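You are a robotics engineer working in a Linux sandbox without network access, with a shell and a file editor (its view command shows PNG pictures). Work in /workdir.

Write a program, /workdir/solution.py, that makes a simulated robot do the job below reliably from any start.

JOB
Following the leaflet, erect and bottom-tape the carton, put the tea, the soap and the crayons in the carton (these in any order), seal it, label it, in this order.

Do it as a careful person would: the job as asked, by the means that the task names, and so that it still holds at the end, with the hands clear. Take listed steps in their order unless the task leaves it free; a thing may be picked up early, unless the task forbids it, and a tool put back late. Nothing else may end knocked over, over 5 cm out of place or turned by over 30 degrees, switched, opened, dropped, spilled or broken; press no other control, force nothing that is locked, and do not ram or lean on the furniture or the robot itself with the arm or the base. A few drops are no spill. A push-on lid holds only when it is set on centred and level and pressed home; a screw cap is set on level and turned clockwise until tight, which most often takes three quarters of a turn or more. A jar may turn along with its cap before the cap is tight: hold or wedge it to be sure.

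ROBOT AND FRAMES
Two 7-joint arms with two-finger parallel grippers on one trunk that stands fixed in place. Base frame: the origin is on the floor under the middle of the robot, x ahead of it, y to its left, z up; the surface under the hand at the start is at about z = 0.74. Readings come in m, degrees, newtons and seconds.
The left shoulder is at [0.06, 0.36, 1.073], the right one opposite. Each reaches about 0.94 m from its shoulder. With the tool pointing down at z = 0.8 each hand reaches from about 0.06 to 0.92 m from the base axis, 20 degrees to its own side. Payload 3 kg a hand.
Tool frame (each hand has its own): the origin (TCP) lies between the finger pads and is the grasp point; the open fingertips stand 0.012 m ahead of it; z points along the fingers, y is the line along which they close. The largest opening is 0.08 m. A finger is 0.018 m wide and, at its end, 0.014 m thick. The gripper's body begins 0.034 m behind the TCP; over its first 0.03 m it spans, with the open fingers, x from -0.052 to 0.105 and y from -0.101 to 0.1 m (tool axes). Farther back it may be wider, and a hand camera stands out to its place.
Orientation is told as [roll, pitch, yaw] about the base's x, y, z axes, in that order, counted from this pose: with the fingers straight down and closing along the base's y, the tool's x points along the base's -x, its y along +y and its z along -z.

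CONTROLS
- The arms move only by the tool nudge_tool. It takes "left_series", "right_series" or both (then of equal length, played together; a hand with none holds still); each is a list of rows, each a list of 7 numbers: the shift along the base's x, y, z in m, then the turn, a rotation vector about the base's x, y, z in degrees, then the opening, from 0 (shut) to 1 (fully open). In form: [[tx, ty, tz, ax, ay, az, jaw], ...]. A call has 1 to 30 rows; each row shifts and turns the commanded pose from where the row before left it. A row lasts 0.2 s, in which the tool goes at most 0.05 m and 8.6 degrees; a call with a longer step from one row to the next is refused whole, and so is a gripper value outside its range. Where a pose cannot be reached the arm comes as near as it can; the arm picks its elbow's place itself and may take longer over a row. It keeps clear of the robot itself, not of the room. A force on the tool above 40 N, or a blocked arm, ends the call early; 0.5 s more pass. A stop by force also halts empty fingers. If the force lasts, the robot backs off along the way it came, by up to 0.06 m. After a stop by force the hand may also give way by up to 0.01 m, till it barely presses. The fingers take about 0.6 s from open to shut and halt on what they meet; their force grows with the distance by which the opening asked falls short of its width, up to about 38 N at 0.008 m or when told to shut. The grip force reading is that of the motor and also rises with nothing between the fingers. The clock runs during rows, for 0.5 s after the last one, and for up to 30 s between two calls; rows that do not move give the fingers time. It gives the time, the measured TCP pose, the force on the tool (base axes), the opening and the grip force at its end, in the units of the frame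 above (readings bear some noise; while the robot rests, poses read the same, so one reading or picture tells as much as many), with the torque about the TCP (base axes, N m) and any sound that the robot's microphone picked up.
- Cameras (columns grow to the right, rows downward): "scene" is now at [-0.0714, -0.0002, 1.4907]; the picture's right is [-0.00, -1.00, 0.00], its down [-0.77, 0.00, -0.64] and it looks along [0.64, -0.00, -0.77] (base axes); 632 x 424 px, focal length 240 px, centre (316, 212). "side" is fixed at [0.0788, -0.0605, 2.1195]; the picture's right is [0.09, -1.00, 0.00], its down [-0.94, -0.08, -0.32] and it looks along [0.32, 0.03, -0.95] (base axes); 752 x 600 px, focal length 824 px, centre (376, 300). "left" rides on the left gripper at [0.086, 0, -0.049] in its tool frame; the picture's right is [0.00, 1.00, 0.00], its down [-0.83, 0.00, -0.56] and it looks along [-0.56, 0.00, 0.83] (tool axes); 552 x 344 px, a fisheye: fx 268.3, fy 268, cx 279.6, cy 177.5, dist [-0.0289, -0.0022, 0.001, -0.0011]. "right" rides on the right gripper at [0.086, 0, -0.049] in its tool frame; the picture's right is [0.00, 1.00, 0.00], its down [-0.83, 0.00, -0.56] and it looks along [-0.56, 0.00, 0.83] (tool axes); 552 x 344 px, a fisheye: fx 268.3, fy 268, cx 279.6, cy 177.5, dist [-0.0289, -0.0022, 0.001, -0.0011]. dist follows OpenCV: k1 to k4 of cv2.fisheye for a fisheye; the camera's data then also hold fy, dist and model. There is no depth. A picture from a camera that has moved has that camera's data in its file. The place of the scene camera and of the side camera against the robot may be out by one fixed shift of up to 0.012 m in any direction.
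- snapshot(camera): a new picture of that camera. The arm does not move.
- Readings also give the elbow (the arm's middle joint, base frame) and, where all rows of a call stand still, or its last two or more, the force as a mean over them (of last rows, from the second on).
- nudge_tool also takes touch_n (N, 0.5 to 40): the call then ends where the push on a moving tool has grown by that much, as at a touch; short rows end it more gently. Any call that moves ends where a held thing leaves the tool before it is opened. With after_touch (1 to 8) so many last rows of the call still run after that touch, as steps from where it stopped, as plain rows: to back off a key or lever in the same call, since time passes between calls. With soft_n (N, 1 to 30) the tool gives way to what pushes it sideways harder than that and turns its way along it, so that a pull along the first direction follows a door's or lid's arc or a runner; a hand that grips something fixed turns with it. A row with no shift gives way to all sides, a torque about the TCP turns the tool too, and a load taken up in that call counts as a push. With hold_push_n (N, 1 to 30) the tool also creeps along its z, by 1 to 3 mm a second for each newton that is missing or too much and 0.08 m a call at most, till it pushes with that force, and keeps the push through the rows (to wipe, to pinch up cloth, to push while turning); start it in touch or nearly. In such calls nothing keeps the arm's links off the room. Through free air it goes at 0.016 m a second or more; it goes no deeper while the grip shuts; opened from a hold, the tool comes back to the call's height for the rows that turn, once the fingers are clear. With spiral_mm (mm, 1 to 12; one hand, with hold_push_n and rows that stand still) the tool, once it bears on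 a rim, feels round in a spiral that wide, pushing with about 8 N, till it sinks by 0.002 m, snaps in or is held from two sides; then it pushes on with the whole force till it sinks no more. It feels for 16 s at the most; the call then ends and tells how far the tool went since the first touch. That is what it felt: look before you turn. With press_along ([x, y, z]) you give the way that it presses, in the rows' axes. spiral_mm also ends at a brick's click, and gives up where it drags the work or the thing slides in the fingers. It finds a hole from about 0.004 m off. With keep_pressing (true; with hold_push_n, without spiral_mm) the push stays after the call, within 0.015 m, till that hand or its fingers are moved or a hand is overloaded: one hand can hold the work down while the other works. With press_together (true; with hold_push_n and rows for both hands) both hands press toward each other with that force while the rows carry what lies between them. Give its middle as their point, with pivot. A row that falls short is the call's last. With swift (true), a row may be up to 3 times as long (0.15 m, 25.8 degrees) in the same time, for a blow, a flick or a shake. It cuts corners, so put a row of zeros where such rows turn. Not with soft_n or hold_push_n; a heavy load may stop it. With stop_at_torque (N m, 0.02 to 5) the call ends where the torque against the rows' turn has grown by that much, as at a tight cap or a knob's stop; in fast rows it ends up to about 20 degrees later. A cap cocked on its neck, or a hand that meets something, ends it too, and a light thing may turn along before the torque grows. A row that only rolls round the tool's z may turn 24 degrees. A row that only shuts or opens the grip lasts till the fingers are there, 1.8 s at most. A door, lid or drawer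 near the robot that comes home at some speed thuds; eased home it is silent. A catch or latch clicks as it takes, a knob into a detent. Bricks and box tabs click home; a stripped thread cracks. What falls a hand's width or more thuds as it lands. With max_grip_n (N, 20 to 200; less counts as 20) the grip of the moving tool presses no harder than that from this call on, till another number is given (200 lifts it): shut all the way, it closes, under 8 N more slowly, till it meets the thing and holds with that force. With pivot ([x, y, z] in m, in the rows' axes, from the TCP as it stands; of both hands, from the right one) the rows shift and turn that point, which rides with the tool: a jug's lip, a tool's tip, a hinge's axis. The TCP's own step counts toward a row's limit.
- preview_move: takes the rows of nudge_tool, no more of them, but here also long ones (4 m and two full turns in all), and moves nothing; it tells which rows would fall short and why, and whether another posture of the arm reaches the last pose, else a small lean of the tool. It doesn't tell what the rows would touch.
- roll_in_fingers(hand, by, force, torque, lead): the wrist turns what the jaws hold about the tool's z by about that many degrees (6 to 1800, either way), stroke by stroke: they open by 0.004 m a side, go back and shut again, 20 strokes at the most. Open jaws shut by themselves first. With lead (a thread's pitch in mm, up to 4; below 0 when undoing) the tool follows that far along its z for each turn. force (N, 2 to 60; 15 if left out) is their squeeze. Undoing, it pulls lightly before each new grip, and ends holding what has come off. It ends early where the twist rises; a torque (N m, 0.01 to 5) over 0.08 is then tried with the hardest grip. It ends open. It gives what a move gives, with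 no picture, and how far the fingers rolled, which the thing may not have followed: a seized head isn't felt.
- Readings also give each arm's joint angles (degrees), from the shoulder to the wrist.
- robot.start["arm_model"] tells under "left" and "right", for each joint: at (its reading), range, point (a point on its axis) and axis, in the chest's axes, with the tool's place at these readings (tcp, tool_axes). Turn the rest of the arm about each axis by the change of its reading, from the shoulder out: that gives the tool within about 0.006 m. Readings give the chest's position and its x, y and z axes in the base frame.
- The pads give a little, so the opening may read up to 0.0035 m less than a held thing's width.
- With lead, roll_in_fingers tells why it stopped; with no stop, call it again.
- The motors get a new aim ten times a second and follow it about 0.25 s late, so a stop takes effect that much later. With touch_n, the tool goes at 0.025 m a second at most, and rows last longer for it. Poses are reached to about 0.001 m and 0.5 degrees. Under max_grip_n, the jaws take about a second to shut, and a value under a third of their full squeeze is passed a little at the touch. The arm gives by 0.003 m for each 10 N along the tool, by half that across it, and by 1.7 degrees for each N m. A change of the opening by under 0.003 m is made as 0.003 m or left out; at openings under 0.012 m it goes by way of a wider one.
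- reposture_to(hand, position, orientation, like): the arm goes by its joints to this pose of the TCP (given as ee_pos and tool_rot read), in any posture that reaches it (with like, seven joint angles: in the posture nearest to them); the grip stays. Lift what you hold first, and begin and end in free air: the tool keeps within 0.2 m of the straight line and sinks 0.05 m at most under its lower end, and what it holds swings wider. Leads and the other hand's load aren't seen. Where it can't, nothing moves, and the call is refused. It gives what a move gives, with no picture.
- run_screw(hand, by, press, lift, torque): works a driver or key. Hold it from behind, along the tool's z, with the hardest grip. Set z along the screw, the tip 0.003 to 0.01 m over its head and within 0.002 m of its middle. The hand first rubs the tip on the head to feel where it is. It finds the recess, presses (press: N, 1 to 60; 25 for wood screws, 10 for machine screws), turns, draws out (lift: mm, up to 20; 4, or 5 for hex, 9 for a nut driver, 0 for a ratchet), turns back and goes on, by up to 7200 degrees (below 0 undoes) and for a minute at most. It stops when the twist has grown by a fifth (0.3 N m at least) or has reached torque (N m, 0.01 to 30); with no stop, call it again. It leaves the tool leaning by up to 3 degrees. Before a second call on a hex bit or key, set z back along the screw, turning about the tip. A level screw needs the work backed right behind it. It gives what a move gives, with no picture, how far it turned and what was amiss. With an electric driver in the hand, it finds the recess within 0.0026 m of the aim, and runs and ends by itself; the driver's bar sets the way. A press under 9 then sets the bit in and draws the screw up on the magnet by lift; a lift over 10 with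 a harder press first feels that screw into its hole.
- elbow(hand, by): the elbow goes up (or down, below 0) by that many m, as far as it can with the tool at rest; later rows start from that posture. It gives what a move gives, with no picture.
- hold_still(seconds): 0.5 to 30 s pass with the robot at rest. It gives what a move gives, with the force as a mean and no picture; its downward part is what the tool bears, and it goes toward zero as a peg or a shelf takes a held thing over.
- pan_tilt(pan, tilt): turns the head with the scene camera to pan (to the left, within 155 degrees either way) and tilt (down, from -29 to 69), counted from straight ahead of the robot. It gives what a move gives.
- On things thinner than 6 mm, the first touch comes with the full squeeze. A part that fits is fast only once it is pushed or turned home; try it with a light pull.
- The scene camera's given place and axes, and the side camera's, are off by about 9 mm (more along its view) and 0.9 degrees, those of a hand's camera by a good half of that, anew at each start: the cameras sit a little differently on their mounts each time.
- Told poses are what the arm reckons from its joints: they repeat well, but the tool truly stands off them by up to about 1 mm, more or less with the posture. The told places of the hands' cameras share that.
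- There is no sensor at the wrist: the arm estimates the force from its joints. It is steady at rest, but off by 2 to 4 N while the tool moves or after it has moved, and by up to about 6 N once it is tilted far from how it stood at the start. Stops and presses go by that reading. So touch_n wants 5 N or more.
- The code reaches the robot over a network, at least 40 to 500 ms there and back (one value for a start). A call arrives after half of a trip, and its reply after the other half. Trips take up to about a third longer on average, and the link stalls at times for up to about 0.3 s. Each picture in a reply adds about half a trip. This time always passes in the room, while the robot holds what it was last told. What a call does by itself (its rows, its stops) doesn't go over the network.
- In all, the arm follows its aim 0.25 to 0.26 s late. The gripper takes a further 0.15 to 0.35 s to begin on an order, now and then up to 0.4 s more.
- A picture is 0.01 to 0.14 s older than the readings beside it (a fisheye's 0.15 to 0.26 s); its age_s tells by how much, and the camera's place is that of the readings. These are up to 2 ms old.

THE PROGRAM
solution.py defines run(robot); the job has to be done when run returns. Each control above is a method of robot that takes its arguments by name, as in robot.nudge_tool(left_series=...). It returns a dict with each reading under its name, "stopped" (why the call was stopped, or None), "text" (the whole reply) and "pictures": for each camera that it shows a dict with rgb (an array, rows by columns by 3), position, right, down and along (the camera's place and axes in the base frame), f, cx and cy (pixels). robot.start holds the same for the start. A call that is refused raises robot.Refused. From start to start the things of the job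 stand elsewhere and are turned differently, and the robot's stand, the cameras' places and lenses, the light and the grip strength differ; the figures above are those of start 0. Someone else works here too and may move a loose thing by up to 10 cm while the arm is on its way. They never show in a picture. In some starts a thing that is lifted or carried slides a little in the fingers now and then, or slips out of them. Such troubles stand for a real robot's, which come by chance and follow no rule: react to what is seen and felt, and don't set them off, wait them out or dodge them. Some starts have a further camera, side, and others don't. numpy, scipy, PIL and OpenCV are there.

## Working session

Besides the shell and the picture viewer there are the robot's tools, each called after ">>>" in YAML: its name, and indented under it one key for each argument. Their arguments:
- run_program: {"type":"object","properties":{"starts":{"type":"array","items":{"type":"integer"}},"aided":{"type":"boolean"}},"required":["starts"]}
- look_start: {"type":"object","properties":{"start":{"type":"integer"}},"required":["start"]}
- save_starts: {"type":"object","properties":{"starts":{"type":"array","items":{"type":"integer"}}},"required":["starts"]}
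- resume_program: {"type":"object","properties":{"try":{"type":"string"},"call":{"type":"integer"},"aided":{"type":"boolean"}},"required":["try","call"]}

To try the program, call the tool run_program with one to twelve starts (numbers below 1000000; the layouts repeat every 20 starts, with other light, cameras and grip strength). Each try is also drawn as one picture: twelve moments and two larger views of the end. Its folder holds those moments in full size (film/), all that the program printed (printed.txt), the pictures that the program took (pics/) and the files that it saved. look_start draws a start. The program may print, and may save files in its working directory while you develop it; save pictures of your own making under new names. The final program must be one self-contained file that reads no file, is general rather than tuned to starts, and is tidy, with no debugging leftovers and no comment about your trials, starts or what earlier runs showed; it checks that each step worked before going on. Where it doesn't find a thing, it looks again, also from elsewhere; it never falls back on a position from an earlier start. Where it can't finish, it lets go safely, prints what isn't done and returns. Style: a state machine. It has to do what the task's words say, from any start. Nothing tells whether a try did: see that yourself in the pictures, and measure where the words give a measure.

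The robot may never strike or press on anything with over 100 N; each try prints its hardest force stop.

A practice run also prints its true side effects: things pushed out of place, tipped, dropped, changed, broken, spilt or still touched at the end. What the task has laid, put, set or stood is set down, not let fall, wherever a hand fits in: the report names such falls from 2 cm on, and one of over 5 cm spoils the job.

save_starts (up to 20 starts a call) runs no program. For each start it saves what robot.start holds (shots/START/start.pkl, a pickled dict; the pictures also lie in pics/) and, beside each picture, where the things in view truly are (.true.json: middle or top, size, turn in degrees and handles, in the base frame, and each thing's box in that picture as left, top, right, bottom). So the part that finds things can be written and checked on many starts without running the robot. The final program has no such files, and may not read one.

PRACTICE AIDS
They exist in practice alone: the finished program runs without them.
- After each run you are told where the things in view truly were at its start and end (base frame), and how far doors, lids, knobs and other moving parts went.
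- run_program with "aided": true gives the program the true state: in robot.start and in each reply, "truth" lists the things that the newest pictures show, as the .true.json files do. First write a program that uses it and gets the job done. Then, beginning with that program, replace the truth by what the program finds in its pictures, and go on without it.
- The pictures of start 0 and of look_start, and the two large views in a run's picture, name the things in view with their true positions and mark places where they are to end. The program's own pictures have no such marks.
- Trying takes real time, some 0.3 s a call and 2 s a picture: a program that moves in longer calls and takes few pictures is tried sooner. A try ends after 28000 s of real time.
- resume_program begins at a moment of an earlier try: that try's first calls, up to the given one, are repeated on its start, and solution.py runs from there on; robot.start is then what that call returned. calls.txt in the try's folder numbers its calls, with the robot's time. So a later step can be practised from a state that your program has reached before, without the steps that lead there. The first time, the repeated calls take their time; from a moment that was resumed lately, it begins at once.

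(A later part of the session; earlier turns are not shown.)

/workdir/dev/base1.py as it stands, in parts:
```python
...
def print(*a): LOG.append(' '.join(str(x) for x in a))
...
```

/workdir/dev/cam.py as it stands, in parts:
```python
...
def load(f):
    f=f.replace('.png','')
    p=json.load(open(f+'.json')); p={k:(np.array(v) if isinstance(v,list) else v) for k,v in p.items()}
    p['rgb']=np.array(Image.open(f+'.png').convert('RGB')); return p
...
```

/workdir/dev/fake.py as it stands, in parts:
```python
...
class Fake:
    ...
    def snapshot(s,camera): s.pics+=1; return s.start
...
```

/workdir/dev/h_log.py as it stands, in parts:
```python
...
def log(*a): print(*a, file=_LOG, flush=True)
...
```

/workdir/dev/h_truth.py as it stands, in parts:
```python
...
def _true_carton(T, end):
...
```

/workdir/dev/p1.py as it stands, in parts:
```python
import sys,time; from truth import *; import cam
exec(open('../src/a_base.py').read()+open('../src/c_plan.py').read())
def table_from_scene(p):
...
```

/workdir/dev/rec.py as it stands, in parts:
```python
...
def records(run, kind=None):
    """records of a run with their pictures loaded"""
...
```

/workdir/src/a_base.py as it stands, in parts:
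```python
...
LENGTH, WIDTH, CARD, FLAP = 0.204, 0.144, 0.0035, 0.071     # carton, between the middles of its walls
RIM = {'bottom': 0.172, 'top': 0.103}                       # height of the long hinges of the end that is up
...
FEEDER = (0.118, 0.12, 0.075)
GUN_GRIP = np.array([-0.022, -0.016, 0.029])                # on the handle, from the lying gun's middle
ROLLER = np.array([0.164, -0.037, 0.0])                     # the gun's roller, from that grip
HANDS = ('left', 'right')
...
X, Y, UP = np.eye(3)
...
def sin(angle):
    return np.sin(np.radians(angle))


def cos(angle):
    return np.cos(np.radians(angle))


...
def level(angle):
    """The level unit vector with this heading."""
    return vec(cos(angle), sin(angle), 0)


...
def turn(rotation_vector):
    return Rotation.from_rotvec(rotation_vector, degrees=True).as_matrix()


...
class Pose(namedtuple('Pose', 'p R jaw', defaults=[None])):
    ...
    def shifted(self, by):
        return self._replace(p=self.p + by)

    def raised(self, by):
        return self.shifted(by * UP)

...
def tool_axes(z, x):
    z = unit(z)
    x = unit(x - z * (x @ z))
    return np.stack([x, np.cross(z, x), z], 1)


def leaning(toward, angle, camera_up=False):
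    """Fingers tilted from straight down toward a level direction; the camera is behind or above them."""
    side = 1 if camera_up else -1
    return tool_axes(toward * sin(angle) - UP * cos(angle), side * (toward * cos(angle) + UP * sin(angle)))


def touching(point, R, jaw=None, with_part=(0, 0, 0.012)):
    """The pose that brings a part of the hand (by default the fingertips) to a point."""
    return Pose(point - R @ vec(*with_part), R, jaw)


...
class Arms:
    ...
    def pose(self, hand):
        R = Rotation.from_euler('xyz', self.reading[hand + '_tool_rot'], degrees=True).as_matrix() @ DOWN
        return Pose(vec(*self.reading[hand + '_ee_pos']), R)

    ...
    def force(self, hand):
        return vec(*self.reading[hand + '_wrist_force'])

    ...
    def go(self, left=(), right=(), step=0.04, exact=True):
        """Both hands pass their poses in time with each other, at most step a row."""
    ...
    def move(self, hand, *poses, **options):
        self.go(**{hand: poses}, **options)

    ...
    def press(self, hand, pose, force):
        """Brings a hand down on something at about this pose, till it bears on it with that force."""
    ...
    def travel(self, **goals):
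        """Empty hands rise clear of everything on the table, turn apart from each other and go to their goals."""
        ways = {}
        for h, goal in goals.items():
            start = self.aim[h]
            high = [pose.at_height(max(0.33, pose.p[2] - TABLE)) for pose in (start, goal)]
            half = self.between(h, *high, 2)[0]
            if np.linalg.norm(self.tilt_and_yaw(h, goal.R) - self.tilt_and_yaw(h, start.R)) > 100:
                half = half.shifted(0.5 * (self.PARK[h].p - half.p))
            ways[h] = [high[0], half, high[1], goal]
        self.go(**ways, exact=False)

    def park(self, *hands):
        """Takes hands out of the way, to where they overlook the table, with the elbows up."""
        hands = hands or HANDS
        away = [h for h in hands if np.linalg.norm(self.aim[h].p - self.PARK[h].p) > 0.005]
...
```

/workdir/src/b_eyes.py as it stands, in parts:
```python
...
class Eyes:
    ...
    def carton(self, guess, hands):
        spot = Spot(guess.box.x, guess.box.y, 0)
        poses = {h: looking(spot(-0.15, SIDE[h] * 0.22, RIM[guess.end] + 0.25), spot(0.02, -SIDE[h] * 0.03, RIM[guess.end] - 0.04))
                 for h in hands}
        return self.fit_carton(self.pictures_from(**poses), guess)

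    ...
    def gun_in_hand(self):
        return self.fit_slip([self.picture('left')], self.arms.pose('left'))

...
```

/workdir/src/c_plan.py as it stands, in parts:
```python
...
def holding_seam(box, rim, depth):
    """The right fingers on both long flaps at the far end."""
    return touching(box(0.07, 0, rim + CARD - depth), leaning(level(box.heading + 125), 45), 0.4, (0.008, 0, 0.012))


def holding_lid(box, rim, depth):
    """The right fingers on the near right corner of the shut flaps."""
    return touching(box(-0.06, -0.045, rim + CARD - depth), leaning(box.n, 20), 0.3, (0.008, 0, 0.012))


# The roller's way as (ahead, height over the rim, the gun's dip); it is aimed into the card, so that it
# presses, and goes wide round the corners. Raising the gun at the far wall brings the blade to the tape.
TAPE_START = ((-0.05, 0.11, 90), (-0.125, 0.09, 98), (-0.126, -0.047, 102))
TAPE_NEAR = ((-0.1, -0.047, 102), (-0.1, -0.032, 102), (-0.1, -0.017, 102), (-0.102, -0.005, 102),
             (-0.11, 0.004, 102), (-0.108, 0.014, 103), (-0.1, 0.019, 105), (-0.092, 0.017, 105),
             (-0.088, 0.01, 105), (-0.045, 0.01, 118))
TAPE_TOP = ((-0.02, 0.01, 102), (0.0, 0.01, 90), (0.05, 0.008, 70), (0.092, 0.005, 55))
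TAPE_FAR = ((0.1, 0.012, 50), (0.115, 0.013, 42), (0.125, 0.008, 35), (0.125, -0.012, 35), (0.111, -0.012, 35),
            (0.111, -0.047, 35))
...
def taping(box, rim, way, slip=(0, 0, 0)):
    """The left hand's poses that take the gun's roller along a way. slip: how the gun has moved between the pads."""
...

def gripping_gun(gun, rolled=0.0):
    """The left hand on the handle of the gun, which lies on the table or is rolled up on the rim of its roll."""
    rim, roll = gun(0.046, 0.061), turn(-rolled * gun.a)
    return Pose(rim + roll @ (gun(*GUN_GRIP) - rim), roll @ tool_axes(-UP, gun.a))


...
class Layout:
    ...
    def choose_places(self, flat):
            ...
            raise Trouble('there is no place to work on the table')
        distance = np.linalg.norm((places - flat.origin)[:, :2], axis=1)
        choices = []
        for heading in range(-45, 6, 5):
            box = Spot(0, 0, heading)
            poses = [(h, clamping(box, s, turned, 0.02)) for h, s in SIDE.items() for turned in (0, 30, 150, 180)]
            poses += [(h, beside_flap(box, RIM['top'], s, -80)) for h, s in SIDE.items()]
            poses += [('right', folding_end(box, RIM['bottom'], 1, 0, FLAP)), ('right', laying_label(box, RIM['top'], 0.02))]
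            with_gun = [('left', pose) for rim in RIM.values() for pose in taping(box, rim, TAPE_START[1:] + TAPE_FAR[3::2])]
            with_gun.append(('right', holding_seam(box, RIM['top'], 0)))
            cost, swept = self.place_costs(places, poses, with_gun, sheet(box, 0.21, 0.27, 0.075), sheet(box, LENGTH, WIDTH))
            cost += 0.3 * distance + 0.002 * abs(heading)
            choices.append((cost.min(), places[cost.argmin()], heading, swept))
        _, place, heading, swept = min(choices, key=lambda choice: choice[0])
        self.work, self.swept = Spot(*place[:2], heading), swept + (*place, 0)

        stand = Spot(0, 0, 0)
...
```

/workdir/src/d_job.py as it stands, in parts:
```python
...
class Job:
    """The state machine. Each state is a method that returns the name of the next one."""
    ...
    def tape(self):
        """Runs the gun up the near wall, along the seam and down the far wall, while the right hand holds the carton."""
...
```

```bash
cd /workdir/dev && python3 - <<'E'
from rec import *
exec(open('../src/a_base.py').read())
for run in ('047_start3','051_start3'):
    st=pickle.load(open(f'../runs/{run}/states.pkl','rb'))
    for r in records(run):
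        n=r['pics'][-1]['call']
        if n in st:
            o=[]
            for p in r['pics']:
                _,P,R,_=st[n][1][p['camera']]; o.append((p['camera'][0],np.round((p['position']-P-R@[0.086,0,-0.049])*1000,1),np.round(np.degrees(p['right']@R[:,[0,2]]),1)))
            print(run[:3],n,st[n][0]['state'],*o)
E
```

```text
047 15 make_room ('l', array([0.2, 0.1, 1.8]), array([0.3, 0.1])) ('r', array([ 0.3, -1.6,  1.2]), array([ 0.3, -0.1]))
047 44 stand_up ('l', array([-0.4,  0.5,  1.5]), array([-0. , -0.2])) ('r', array([ 0.8, -1.7,  1. ]), array([-0.1, -0.2]))
047 72 place_tube ('l', array([ 0.5, -1.1,  3.5]), array([-0.1, -0.2])) ('r', array([ 0.4,  0.2, -0.4]), array([-0.1,  0. ]))
047 80 spread ('l', array([-0.2, -0.2,  2.4]), array([0.1, 0. ])) ('r', array([ 0.4,  0.4, -0.2]), array([ 0.2, -0.1]))
047 87 fold_ends ('l', array([-0.4, -0.1,  2.6]), array([-0.3, -0.1])) ('r', array([ 1.3,  0.8, -0.1]), array([ 0.2, -0.2]))
047 95 fold_ends ('l', array([-1.1, -0.6,  3.1]), array([ 0.1, -0.1])) ('r', array([0.9, 0.9, 0. ]), array([ 0.3, -0.1]))
047 103 fold_sides ('l', array([-1.2, -1. ,  2.6]), array([-0. , -0.1])) ('r', array([0.2, 1.6, 0.9]), array([0. , 0.1]))
047 118 take_gun ('l', array([-2.3, -3.2,  4.9]), array([0.1, 0.1])) ('r', array([-0.3,  2.1,  1. ]), array([0.1, 0.1]))
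051 167 turn_over ('l', array([-2.6, -4.1,  2.6]), array([ 0.3, -0.1])) ('r', array([0.5, 3.6, 1.6]), array([ 0.1, -0.2]))
051 177 spread ('l', array([-3.1, -4. ,  2.7]), array([ 0.4, -0.1])) ('r', array([-0.5,  4.7,  1.8]), array([ 0.1, -0. ]))
051 184 pack ('l', array([-3.4, -3.4,  2.4]), array([-0. , -0.2])) ('r', array([-0.3,  4.2,  0.7]), array([ 0.2, -0. ]))
051 198 pack ('l', array([-0.3,  0.4,  0.4]), array([-0. ,  0.2])) ('r', array([-1.3,  3.8,  0.9]), array([0., 0.]))
051 212 pack ('l', array([ 0.7, -0.3,  1.1]), array([0.1, 0.3])) ('r', array([-1.1,  2.5,  1.4]), array([-0.1, -0. ]))
051 225 fold_ends ('l', array([0.9, 0.2, 0.5]), array([0. , 0.3])) ('r', array([-0.7,  2.9,  1.8]), array([0. , 0.1]))
051 233 fold_ends ('l', array([0.8, 0.4, 1.1]), array([-0.1, -0.1])) ('r', array([-1.9,  2.1,  1.4]), array([-0. ,  0.1]))
051 241 fold_sides ('l', array([-0.1,  0.8,  0.3]), array([-0.1,  0. ])) ('r', array([-2.3,  2.3,  2.3]), array([-0.1,  0. ]))
051 256 take_gun ('l', array([ 0.2, -0.1,  0.6]), array([0.2, 0.2])) ('r', array([-2.9,  2.3,  2.2]), array([0.1, 0.1]))
```

```bash
cd /workdir && python3 - <<'E'
s=open('src/c_plan.py').read()
s=s.replace("touching(box(0.07, 0, rim + CARD - depth), leaning(level(box.heading + 125), 45), 0.4, (0.008, 0, 0.012))","touching(box(0.062, 0, rim + CARD - depth), leaning(level(box.heading + 140), 30), 0.9, (0.006, 0, 0.012))")
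old=s[s.index("TAPE_NEAR = "):s.index("TAPE_TOP = ")]
new='''TAPE_NEAR = ((-0.091, -0.047, 102), (-0.091, -0.002, 102), (-0.1, 0.006, 103), (-0.102, 0.013, 103),
             (-0.097, 0.017, 103), (-0.091, 0.016, 103), (-0.088, 0.011, 103), (-0.045, 0.011, 115))
'''
s=s.replace(old,new); open('src/c_plan.py','w').write(s)
s=open('src/a_base.py').read()
s=s.replace("np.array([-0.022, -0.016, 0.029])","np.array([-0.026, -0.016, 0.029])").replace("np.array([0.164, -0.037, 0.0])","np.array([0.168, -0.037, 0.0])")
s=s.replace("""        self.go(**ways, exact=False)

    def park""","""        self.go(**ways, exact=False)
        for h in goals:
            self.aim[h] = self.aim[h].shifted(0.5 * (self.pose(h).p - self.aim[h].p))    # sums of rows drift

    def park""")
open('src/a_base.py','w').write(s)
E
cat > dev/x2.py <<'E'
def _x(self):
    arms, box, rim = self.arms, self.carton.box, RIM[self.carton.end]
    for h in HANDS: arms.aim[h] = arms.aim[h]._replace(p=arms.pose(h).p)
    def car(): self.eyes.robot.snapshot('scene'); log('   >', _true_carton(_T, 'bottom'))
    arms.travel(right=holding_seam(box, rim, -0.06))
    arms.press('right', holding_seam(box, rim, 0.004), 25); car()
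    slip = (0.002, 0.0035, 0.5)
    arms.move('left', *taping(box, rim, TAPE_START, slip), step=0.025)
    def to(*w):
        arms.move('left', *taping(box, rim, w, slip), step=0.006); r = arms.reading
        log('   >', w[-1], np.round(arms.force('left') @ box.axes, 1), np.round(arms.force('right') @ box.axes, 1), r['left_width'], np.round((arms.pose('left').p - arms.aim['left'].p) @ box.axes * 1000, 1), [l for l in r['text'].splitlines() if l.startswith('heard')])
    to(*TAPE_NEAR[:2]); to(*TAPE_NEAR[2:]); car()
    clear = holding_lid(box, rim, -0.05)
    arms.move('right', arms.aim['right'].raised(0.02), arms.aim['right'].raised(0.04).shifted(-0.14 * box.n), clear.shifted(0.06 * box.a - 0.12 * box.n))
    for w in TAPE_TOP: to(w)
    arms.move('right', clear); arms.press('right', holding_lid(box, rim, 0.004), 20); car()
    for w in TAPE_FAR[:4]: to(w)
    self.eyes.gun_in_hand()
    for x in (0.117, 0.114, 0.111, 0.108, 0.105): to((x, -0.012, 35))
    for z in (-0.02, -0.03, -0.04, -0.047): to((0.105, z, 35))
    self.eyes.gun_in_hand(); car()
    for w in ((0.108, -0.047, 42), (0.11, -0.047, 48), (0.113, -0.047, 54), (0.119, -0.047, 64)): to(w)
Job.tape = _x
E
./B truth resume=51@127 extra=dev/x2.py
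```

```text
(no output)
```

>>> resume_program:
  try: "051_start3"
  call: 127
  aided: true

```text
start 3: the program ran to its end; ended at 385 s after 43 calls; force stops 0; side effects: return box back bottom is still touched; return gun is still touched; picture: runs/053_start3/film.png
truly, at the start (base frame, m): tea middle [0.534, -0.035, 0.77], turned 101.0 degrees; carton inside top [0.445, 0.25, 0.813], turned -90.0 degrees; soap middle [0.355, -0.08, 0.757], turned -178.0 degrees; crayons middle [0.459, -0.301, 0.754], turned 99.0 degrees; return waybill middle [0.565, -0.19, 0.815], turned -90.0 degrees; label feeder middle [0.591, -0.19, 0.777], turned -90.0 degrees; carton left wall middle [0.49, 0.28, 0.748], turned to 2.0 degrees (shut 90.0, open 0.0); carton left bottom flap middle [0.408, 0.28, 0.748], turned to 0.0 degrees (shut 90.0, open 0.0); carton front bottom flap middle [0.404, 0.25, 0.742], turned to 0.0 degrees (shut 90.0, open 0.0); carton left top flap middle [0.572, 0.28, 0.748], turned to 0.0 degrees (shut 90.0, open 0.0); carton front top flap middle [0.576, 0.25, 0.742], turned to 0.0 degrees (shut 90.0, open 0.0); carton back wall middle [0.49, 0.11, 0.751], turned to 178.0 degrees (shut 90.0, open 0.0); carton back bottom flap middle [0.404, 0.11, 0.751], turned to 0.0 degrees (shut 90.0, open 0.0); carton back top flap middle [0.576, 0.11, 0.751], turned to 0.0 degrees (shut 90.0, open 0.0); carton right wall middle [0.49, 0.08, 0.744], turned to 2.0 degrees (shut 90.0, open 0.0); carton right bottom flap middle [0.408, 0.08, 0.744], turned to -0.0 degrees (shut 90.0, open 0.0)
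truly, at the end (base frame, m): carton middle [0.475, 0.255, 0.861], turned 159.0 degrees; tea middle [0.46, -0.161, 0.77], turned 90.0 degrees; carton inside top [0.449, 0.188, 0.906], turned 159.0 degrees; soap middle [0.73, -0.251, 0.757], turned -150.0 degrees; crayons middle [0.459, -0.301, 0.754], turned 99.0 degrees; return waybill middle [0.565, -0.19, 0.815], turned -90.0 degrees; carton right bottom flap middle [0.383, 0.212, 0.908], turned to 90.0 degrees (shut 90.0, open 0.0); red tape gun middle [0.57, 0.139, 1.012], turned 162.0 degrees; carton back bottom flap middle [0.429, 0.157, 0.912], turned to 90.3 degrees (shut 90.0, open 0.0); carton right wall middle [0.351, 0.226, 0.861], turned to 87.3 degrees (shut 90.0, open 0.0); carton back wall middle [0.416, 0.123, 0.861], turned to 92.7 degrees (shut 90.0, open 0.0); carton front bottom flap middle [0.462, 0.222, 0.912], turned to 90.3 degrees (shut 90.0, open 0.0); carton left bottom flap middle [0.508, 0.166, 0.908], turned to 90.0 degrees (shut 90.0, open 0.0); carton right top flap middle [0.351, 0.226, 0.779], turned to 0.4 degrees (shut 90.0, open 0.0); carton back top flap middle [0.417, 0.124, 0.775], turned to 0.9 degrees (shut 90.0, open 0.0); carton front top flap middle [0.474, 0.253, 0.775], turned to 2.7 degrees (shut 90.0, open 0.0)
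truly, parts that move: carton left wall turns from 90 (shut) to 0 (open) degrees: 2 at the start, 2 to 2 on the way, 2 at the end; carton left bottom flap turns from 90 (shut) to 0 (open) degrees: 0 at the start, 0 to 90 on the way, 90 at the end; carton front bottom flap turns from 90 (shut) to 0 (open) degrees: 0 at the start, 0 to 90.4 on the way, 90.3 at the end; carton left top flap turns from 90 (shut) to 0 (open) degrees: 0 at the start, 0 to 0 on the way, 0 at the end; carton front top flap turns from 90 (shut) to 0 (open) degrees: 0 at the start, 0 to 2.8 on the way, 2.7 at the end; carton back wall turns from 90 (shut) to 0 (open) degrees: 178 at the start, 92.4 to 178 on the way, 92.7 at the end; carton back bottom flap turns from 90 (shut) to 0 (open) degrees: 0 at the start, 0 to 90.3 on the way, 90.3 at the end; carton back top flap turns from 90 (shut) to 0 (open) degrees: 0 at the start, 0 to 3.2 on the way, 0.9 at the end
```

```bash
cd /workdir && bash L | grep '>\|see\| R F'
```

```text
128 run+2 t317 R F0,1,3 w72.0 
129 run+2 t318 R F-1,3,9 w71.6 
130 run+2 t320 R F-2,3,10 w71.2 
131 run+2 t321 R F-3,3,15 w71.0 
132 run+2 t322 R F-4,3,21 w71.0 
133 run+2 t323 R F-4,3,23 w71.0 
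   > Carton(box=(0.444, 0.187) heading -21.7, skew=87.3, flaps=(90.0, 90.0, 90.3, 90.3), end='bottom')
   > (-0.091, -0.002, 102) [-6.4  0.1 -3.3] [-3.2  1.3 23.5] 0.0236 [-1.2 -1.3 -0.2] ['heard: rip, rip, rip']
   > (-0.045, 0.011, 115) [-2.9  0.3  3.9] [-4.1  0.8 24.6] 0.0224 [-0.4 -0.8  1.2] ['heard: rip, rip']
   > Carton(box=(0.444, 0.187) heading -21.7, skew=87.3, flaps=(90.0, 90.0, 90.3, 90.3), end='bottom')
139 run+2 t339 R F-1,1,0 w23.6 
   > (-0.02, 0.01, 102) [-4.5 -0.1  4.9] [-1.2  0.9 -0.2] 0.0226 [0.7 0.  0.5] ['heard: rip, rip']
   > (0.0, 0.01, 90) [-3.4 -1.1  7. ] [-1.7  1.3  0. ] 0.0228 [ 0.7 -0.5  1.8] ['heard: rip']
   > (0.05, 0.008, 70) [-4.4  0.5 12.7] [-1.5 -0.2  0.5] 0.022 [-0.5 -1.   2.2] ['heard: rip, rip']
   > (0.092, 0.005, 55) [-4.1  0.9  7.7] [-0.2 -0.7  0.9] 0.0226 [-0.4 -0.3  0.7] ['heard: rip, rip']
144 run+2 t355 R F-1,0,1 w23.6 
145 run+2 t356 R F-1,2,2 w23.6 
146 run+2 t358 R F-2,2,10 w23.6 
147 run+2 t359 R F-2,1,13 w23.6 
148 run+2 t360 R F-3,1,17 w23.6 
149 run+2 t361 R F-3,0,19 w23.6 
   > Carton(box=(0.444, 0.188) heading -21.7, skew=87.3, flaps=(90.0, 90.0, 90.3, 90.3), end='bottom')
   > (0.1, 0.012, 50) [-3.4 -0.1  0.1] [-2.   1.5 18.9] 0.022 [-0.   0.3 -1.4] []
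   > (0.115, 0.013, 42) [-2.6 -0.3 -1.2] [-2.9  0.2 20.4] 0.022 [-0.  -0.7 -1.3] []
   > (0.125, 0.008, 35) [-3.3 -0.1 -1.8] [-2.7  1.6 18.6] 0.022 [ 0.1  0.4 -1.8] []
   > (0.125, -0.012, 35) [-2.8 -0.  -2.2] [-2.5  0.6 19.3] 0.022 [-0.5 -0.4 -1. ] []
   see slip (0.0023, 0.0034, 2.3605)
   > (0.117, -0.012, 35) [-0.5 -0.4 -2.5] [-2.4  0.8 19.3] 0.022 [ 0.4 -0.5 -1.3] []
   > (0.114, -0.012, 35) [-0.9 -0.1 -2.1] [-2.3  0.9 19.2] 0.0224 [-0.  -0.3 -1.2] []
   > (0.111, -0.012, 35) [-0.5  0.4 -2.1] [-2.5  0.1 20. ] 0.0226 [ 0.6 -0.1 -1.2] []
   > (0.108, -0.012, 35) [ 1.1 -0.5 -1.8] [-2.6  1.  19.3] 0.0232 [ 0.1 -0.5 -1.3] []
   > (0.105, -0.012, 35) [ 0.8 -0.  -1.3] [-2.8  0.1 20.1] 0.0236 [-0.2 -0.3 -1.4] []
   > (0.105, -0.02, 35) [-1.2  0.3 -2.3] [-2.8  0.6 19.4] 0.0236 [ 0.3 -0.6 -0.9] []
   > (0.105, -0.03, 35) [-1.5 -0.3 -3.5] [-2.4  0.7 19.4] 0.0236 [ 0.4 -0.4 -1.8] []
   > (0.105, -0.04, 35) [-0.4  0.4 -1.9] [-2.4  0.7 19.4] 0.0236 [-0.3 -0.3 -1.4] []
   > (0.105, -0.047, 35) [-1.1 -0.3 -2.5] [-2.5  1.1 19.2] 0.0236 [ 0.2 -0.2 -1.7] []
   see slip (0.005, 0.0032, 1.8076)
   > Carton(box=(0.444, 0.188) heading -21.7, skew=87.3, flaps=(90.0, 90.0, 90.3, 90.3), end='bottom')
   > (0.108, -0.047, 42) [-2.2  0.3 -2.5] [-2.7  0.6 19.5] 0.0236 [-0.6  0.1 -0.8] []
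   > (0.11, -0.047, 48) [-1.6  0.9 -2.3] [-2.1  0.4 19.3] 0.0236 [-0.  -0.6 -1.5] []
   > (0.113, -0.047, 54) [-2.7 -1.  -1.3] [-2.2 -0.1 19.8] 0.0236 [-0.  -1.  -1.5] []
   > (0.119, -0.047, 64) [-0.7 -0.7  0.3] [-2.3  0.2 19.4] 0.0236 [ 0.9 -0.5 -0.9] []
```

```bash
cd /workdir && python3 - <<'E'
s=open('src/c_plan.py').read()
old=s[s.index("# The roller's way"):s.index("def gripping_gun(")]
new='''# The roller's way as (ahead, height over the rim, the gun's dip, share of the twist). On a wall the hand is
# twisted against the handle, which turns a little between the pads and so presses the roller on like a spring.
# Raising the gun at the far wall brings the blade to the tape.
TAPE_START = ((-0.05, 0.11, 90, 0), (-0.125, 0.09, 96, 0), (-0.126, -0.047, 96, 0))
TAPE_NEAR = ((-0.108, -0.047, 96, 0), (-0.108, -0.047, 96, 0.7), (-0.108, -0.002, 96, 0.7), (-0.108, 0.003, 98, 0.1),
             (-0.106, 0.013, 100, 0), (-0.098, 0.018, 102, 0), (-0.091, 0.016, 103, 0), (-0.088, 0.011, 103, 0),
             (-0.045, 0.011, 112, 0))
TAPE_TOP = ((-0.02, 0.011, 102, 0), (0.0, 0.011, 90, 0), (0.05, 0.011, 70, 0), (0.097, 0.007, 55, 0))
TAPE_FAR = ((0.105, 0.013, 50, 0), (0.119, 0.012, 40, 0), (0.122, -0.008, 32, 0), (0.114, -0.008, 32, 0),
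            (0.114, -0.008, 32, -1), (0.114, -0.047, 34, -1))
TAPE_CUT = ((0.114, -0.047, 46, -1), (0.114, -0.047, 52, -1), (0.119, -0.047, 64, -1))
TAPE_END = ((0.119, -0.047, 64, 0), (0.135, -0.04, 70, 0), (0.135, 0.08, 80, 0))


def taping(box, rim, way, slip=(0, 0, 0), twist=10):
    """The left hand's poses that take the gun's roller along a way. slip: how the gun has moved between the pads."""
    poses = []
    for ahead, height, dip, share in way:
        nose = -cos(dip) * box.a - sin(dip) * UP
        grip = box(ahead, 0, rim + height) - np.stack([nose, np.cross(box.n, nose), box.n], 1) @ ROLLER
        R = tool_axes(-box.n, nose) @ turn(UP * share * twist) @ turn(Y * slip[2])
        poses.append(touching(grip, R, None, (slip[0], 0, slip[1])))
    return poses


'''
s=s.replace(old,new).replace("TAPE_FAR[3::2]","TAPE_FAR[2::3]"); open('src/c_plan.py','w').write(s)
s=open('dev/x2.py').read()
s=s.replace("w, slip), step=0.006","w, slip, 22), step=0.006").replace("to(*TAPE_NEAR[:2]); to(*TAPE_NEAR[2:]); car()","to(TAPE_NEAR[0]); to(TAPE_NEAR[1]); to(TAPE_NEAR[2]); to(*TAPE_NEAR[3:]); slip = self.eyes.gun_in_hand()")
s=s[:s.index("    for w in TAPE_FAR[:4]")]+'''    to(*TAPE_FAR[:3]); slip = self.eyes.gun_in_hand()
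    for t in (0, 0.25, 0.5, 0.75, 1): to((0.114, -0.008, 32, -t))
    for z in (-0.02, -0.035, -0.047): to((0.114, z, 34, -1))
    self.eyes.gun_in_hand()
    for x, a in ((0.114, 40), (0.114, 45), (0.114, 50), (0.115, 55), (0.117, 60)): to((x, -0.047, a, -1))
    for w in TAPE_END: to(w)
    self.eyes.gun_in_hand(); car()
Job.tape = _x
'''
open('dev/x2.py','w').write(s)
E
./B truth resume=51@127 extra=dev/x2.py
```

```text
(no output)
```

>>> resume_program:
  try: "051_start3"
  call: 127
  aided: true

```text
start 3: the program ran to its end; ended at 392 s after 46 calls; force stops 0; side effects: return box back bottom is still touched; return gun is still touched; picture: runs/054_start3/film.png
truly, at the start (base frame, m): tea middle [0.534, -0.035, 0.77], turned 101.0 degrees; carton inside top [0.445, 0.25, 0.813], turned -90.0 degrees; soap middle [0.355, -0.08, 0.757], turned -178.0 degrees; crayons middle [0.459, -0.301, 0.754], turned 99.0 degrees; return waybill middle [0.565, -0.19, 0.815], turned -90.0 degrees; label feeder middle [0.591, -0.19, 0.777], turned -90.0 degrees; carton left wall middle [0.49, 0.28, 0.748], turned to 2.0 degrees (shut 90.0, open 0.0); carton left bottom flap middle [0.408, 0.28, 0.748], turned to 0.0 degrees (shut 90.0, open 0.0); carton front bottom flap middle [0.404, 0.25, 0.742], turned to 0.0 degrees (shut 90.0, open 0.0); carton left top flap middle [0.572, 0.28, 0.748], turned to 0.0 degrees (shut 90.0, open 0.0); carton front top flap middle [0.576, 0.25, 0.742], turned to 0.0 degrees (shut 90.0, open 0.0); carton back wall middle [0.49, 0.11, 0.751], turned to 178.0 degrees (shut 90.0, open 0.0); carton back bottom flap middle [0.404, 0.11, 0.751], turned to 0.0 degrees (shut 90.0, open 0.0); carton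 back top flap middle [0.576, 0.11, 0.751], turned to 0.0 degrees (shut 90.0, open 0.0); carton right wall middle [0.49, 0.08, 0.744], turned to 2.0 degrees (shut 90.0, open 0.0); carton right bottom flap middle [0.408, 0.08, 0.744], turned to -0.0 degrees (shut 90.0, open 0.0)
truly, at the end (base frame, m): carton middle [0.473, 0.256, 0.861], turned 160.0 degrees; tea middle [0.46, -0.161, 0.77], turned 90.0 degrees; carton inside top [0.448, 0.189, 0.906], turned 160.0 degrees; soap middle [0.73, -0.251, 0.757], turned -150.0 degrees; crayons middle [0.459, -0.301, 0.754], turned 99.0 degrees; return waybill middle [0.565, -0.19, 0.815], turned -90.0 degrees; carton right bottom flap middle [0.383, 0.212, 0.908], turned to 90.0 degrees (shut 90.0, open 0.0); carton back bottom flap middle [0.43, 0.157, 0.912], turned to 90.3 degrees (shut 90.0, open 0.0); red tape gun middle [0.543, 0.15, 1.143], turned 157.0 degrees; carton right wall middle [0.35, 0.225, 0.861], turned to 87.3 degrees (shut 90.0, open 0.0); carton back wall middle [0.418, 0.124, 0.861], turned to 92.7 degrees (shut 90.0, open 0.0); carton front bottom flap middle [0.461, 0.223, 0.912], turned to 90.2 degrees (shut 90.0, open 0.0); carton left bottom flap middle [0.508, 0.169, 0.908], turned to 90.0 degrees (shut 90.0, open 0.0); carton right top flap middle [0.35, 0.225, 0.779], turned to 0.4 degrees (shut 90.0, open 0.0); carton back top flap middle [0.418, 0.124, 0.775], turned to 0.8 degrees (shut 90.0, open 0.0); carton left wall middle [0.541, 0.155, 0.861], turned to 87.3 degrees (shut 90.0, open 0.0)
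truly, parts that move: carton left wall turns from 90 (shut) to 0 (open) degrees: 2 at the start, 2 to 87.3 on the way, 87.3 at the end; carton left bottom flap turns from 90 (shut) to 0 (open) degrees: 0 at the start, 0 to 90 on the way, 90 at the end; carton front bottom flap turns from 90 (shut) to 0 (open) degrees: 0 at the start, 0 to 90.3 on the way, 90.2 at the end; carton left top flap turns from 90 (shut) to 0 (open) degrees: 0 at the start, 0 to 0 on the way, 0 at the end; carton front top flap turns from 90 (shut) to 0 (open) degrees: 0 at the start, 0 to 2.9 on the way, 1.9 at the end; carton back wall turns from 90 (shut) to 0 (open) degrees: 178 at the start, 92.4 to 178 on the way, 92.7 at the end; carton back bottom flap turns from 90 (shut) to 0 (open) degrees: 0 at the start, 0 to 90.3 on the way, 90.3 at the end; carton back top flap turns from 90 (shut) to 0 (open) degrees: 0 at the start, 0 to 3.2 on the way, 0.8 at the end
```

```bash
cd /workdir && bash L | grep '>\|see\|reach'
```

```text
   > Carton(box=(0.444, 0.187) heading -21.7, skew=87.3, flaps=(90.0, 90.0, 90.3, 90.3), end='bottom')
   > (-0.108, -0.047, 96, 0) [-5.3  0.5 -2.4] [-5.3  1.7 24.1] 0.022 [-1.4 -0.6  1. ] []
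   > (-0.108, -0.047, 96, 0.7) [-9.3  0.3 -2.9] [-3.9 -0.1 23.7] 0.0266 [-2.2 -0.8  0.8] ['heard: rip']
   > (-0.108, -0.002, 96, 0.7) [-8.7  0.5 -3. ] [-2.6  0.5 23.5] 0.0266 [-2.2 -0.6 -0.1] ['heard: rip']
   > (-0.045, 0.011, 112, 0) [-3.  -0.   3.9] [-2.7  1.  23. ] 0.0226 [-0.9 -0.1  1.7] ['heard: rip, rip']
   see slip (0.0067, 0.0034, 4.3863)
   > (-0.02, 0.011, 102, 0) [-2.9 -0.1  0.5] [-1.   0.7  1.1] 0.0224 [-0.1  0.  -0. ] []
   > (0.0, 0.011, 90, 0) [-4.  -0.1  1.6] [-1.7  0.5 -0.9] 0.022 [-0.8  0.7  1. ] ['heard: rip']
   > (0.05, 0.011, 70, 0) [-3.1  0.2 -1.6] [-1.2  0.2  0.9] 0.022 [ 0.4 -0.3  0.5] ['heard: rip, rip, rip']
   > (0.097, 0.007, 55, 0) [-3.3  0.5  4.6] [-0.9 -0.6 -0.1] 0.022 [-0.2 -0.1  2.3] ['heard: rip, rip, rip']
   > Carton(box=(0.445, 0.188) heading -21.2, skew=87.2, flaps=(90.0, 90.0, 90.3, 90.3), end='bottom')
   > (0.122, -0.008, 32, 0) [-2.5  0.5 -1.3] [-3.2 -0.5 18.8] 0.022 [-0.3  0.1  0.9] []
   see slip (0.0063, 0.0031, 4.169)
   > (0.114, -0.008, 32, 0) [ 0.2 -0.2 -1.8] [-3.2 -0.4 18.5] 0.0224 [0.  0.2 1.9] []
   > (0.114, -0.008, 32, -0.25) [ 1.8  0.3 -2.5] [-3.4 -0.1 18.3] 0.0244 [0.  0.4 2. ] ['heard: rip']
   > (0.114, -0.008, 32, -0.5) [ 1.3 -0.2 -1.3] [-3.3 -0.2 18.1] 0.0264 [0.7 0.8 1.6] []
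   > (0.114, -0.008, 32, -0.75) [ 3.2  0.5 -2.5] [-3.3 -0.1 18.4] 0.0286 [0.8 0.  2.1] []
   > (0.114, -0.008, 32, -1) [ 3.8  0.7 -1.5] [-3.4  0.3 18.1] 0.031 [1.1 0.6 1.5] []
   > (0.114, -0.02, 34, -1) [ 3.8 -0.3 -1.8] [-3.5  0.4 18. ] 0.0312 [1.4 0.8 1.6] ['heard: rip']
   > (0.114, -0.035, 34, -1) [ 2.9 -0.5 -1.6] [-3.4  0.4 18.2] 0.0312 [1.2 0.4 2.6] []
   > (0.114, -0.047, 34, -1) [ 3.  -0.2 -2.9] [-3.7 -0.2 18.3] 0.0312 [1.1 0.6 2.2] ['heard: rip']
   see slip (0.0139, 0.0031, 2.553)
   > (0.114, -0.047, 40, -1) [ 1.9 -0.1 -1.6] [-3.3 -0.  17.9] 0.0312 [1.1 0.7 1.6] []
   > (0.114, -0.047, 45, -1) [ 1.5  0.4 -2.3] [-3.5 -0.  17.8] 0.0312 [0.7 0.8 1.2] []
   > (0.114, -0.047, 50, -1) [ 3.7  0.1 -2.4] [-3.9  0.2 18.4] 0.0312 [1.  0.5 2.1] ['heard: snap']
   > (0.115, -0.047, 55, -1) [ 3.  -0.3 -1.1] [-3.5  0.5 17.8] 0.0312 [1.2 0.6 2.3] []
   > (0.117, -0.047, 60, -1) [ 2.6 -0.3 -0.3] [-3.4  0.1 18. ] 0.0314 [ 1.3 -0.1  2.7] []
   > (0.119, -0.047, 64, 0) [-2.4 -0.3 -3. ] [-3.3 -0.1 18. ] 0.0252 [-1.3  0.2  2. ] []
   > (0.135, -0.04, 70, 0) [-2.2  0.5 -2.7] [-3.4  0.2 17.9] 0.0244 [-1.2  0.3  1.3] []
   > (0.135, 0.08, 80, 0) [-3.  -0.6 -2.8] [-3.1 -0.1 17.9] 0.022 [-0.4 -0.7  1.6] []
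   see slip (0.0061, 0.0035, 4.1332)
   > Carton(box=(0.445, 0.189) heading -20.4, skew=87.3, flaps=(90.0, 90.0, 90.2, 90.3), end='bottom')
```

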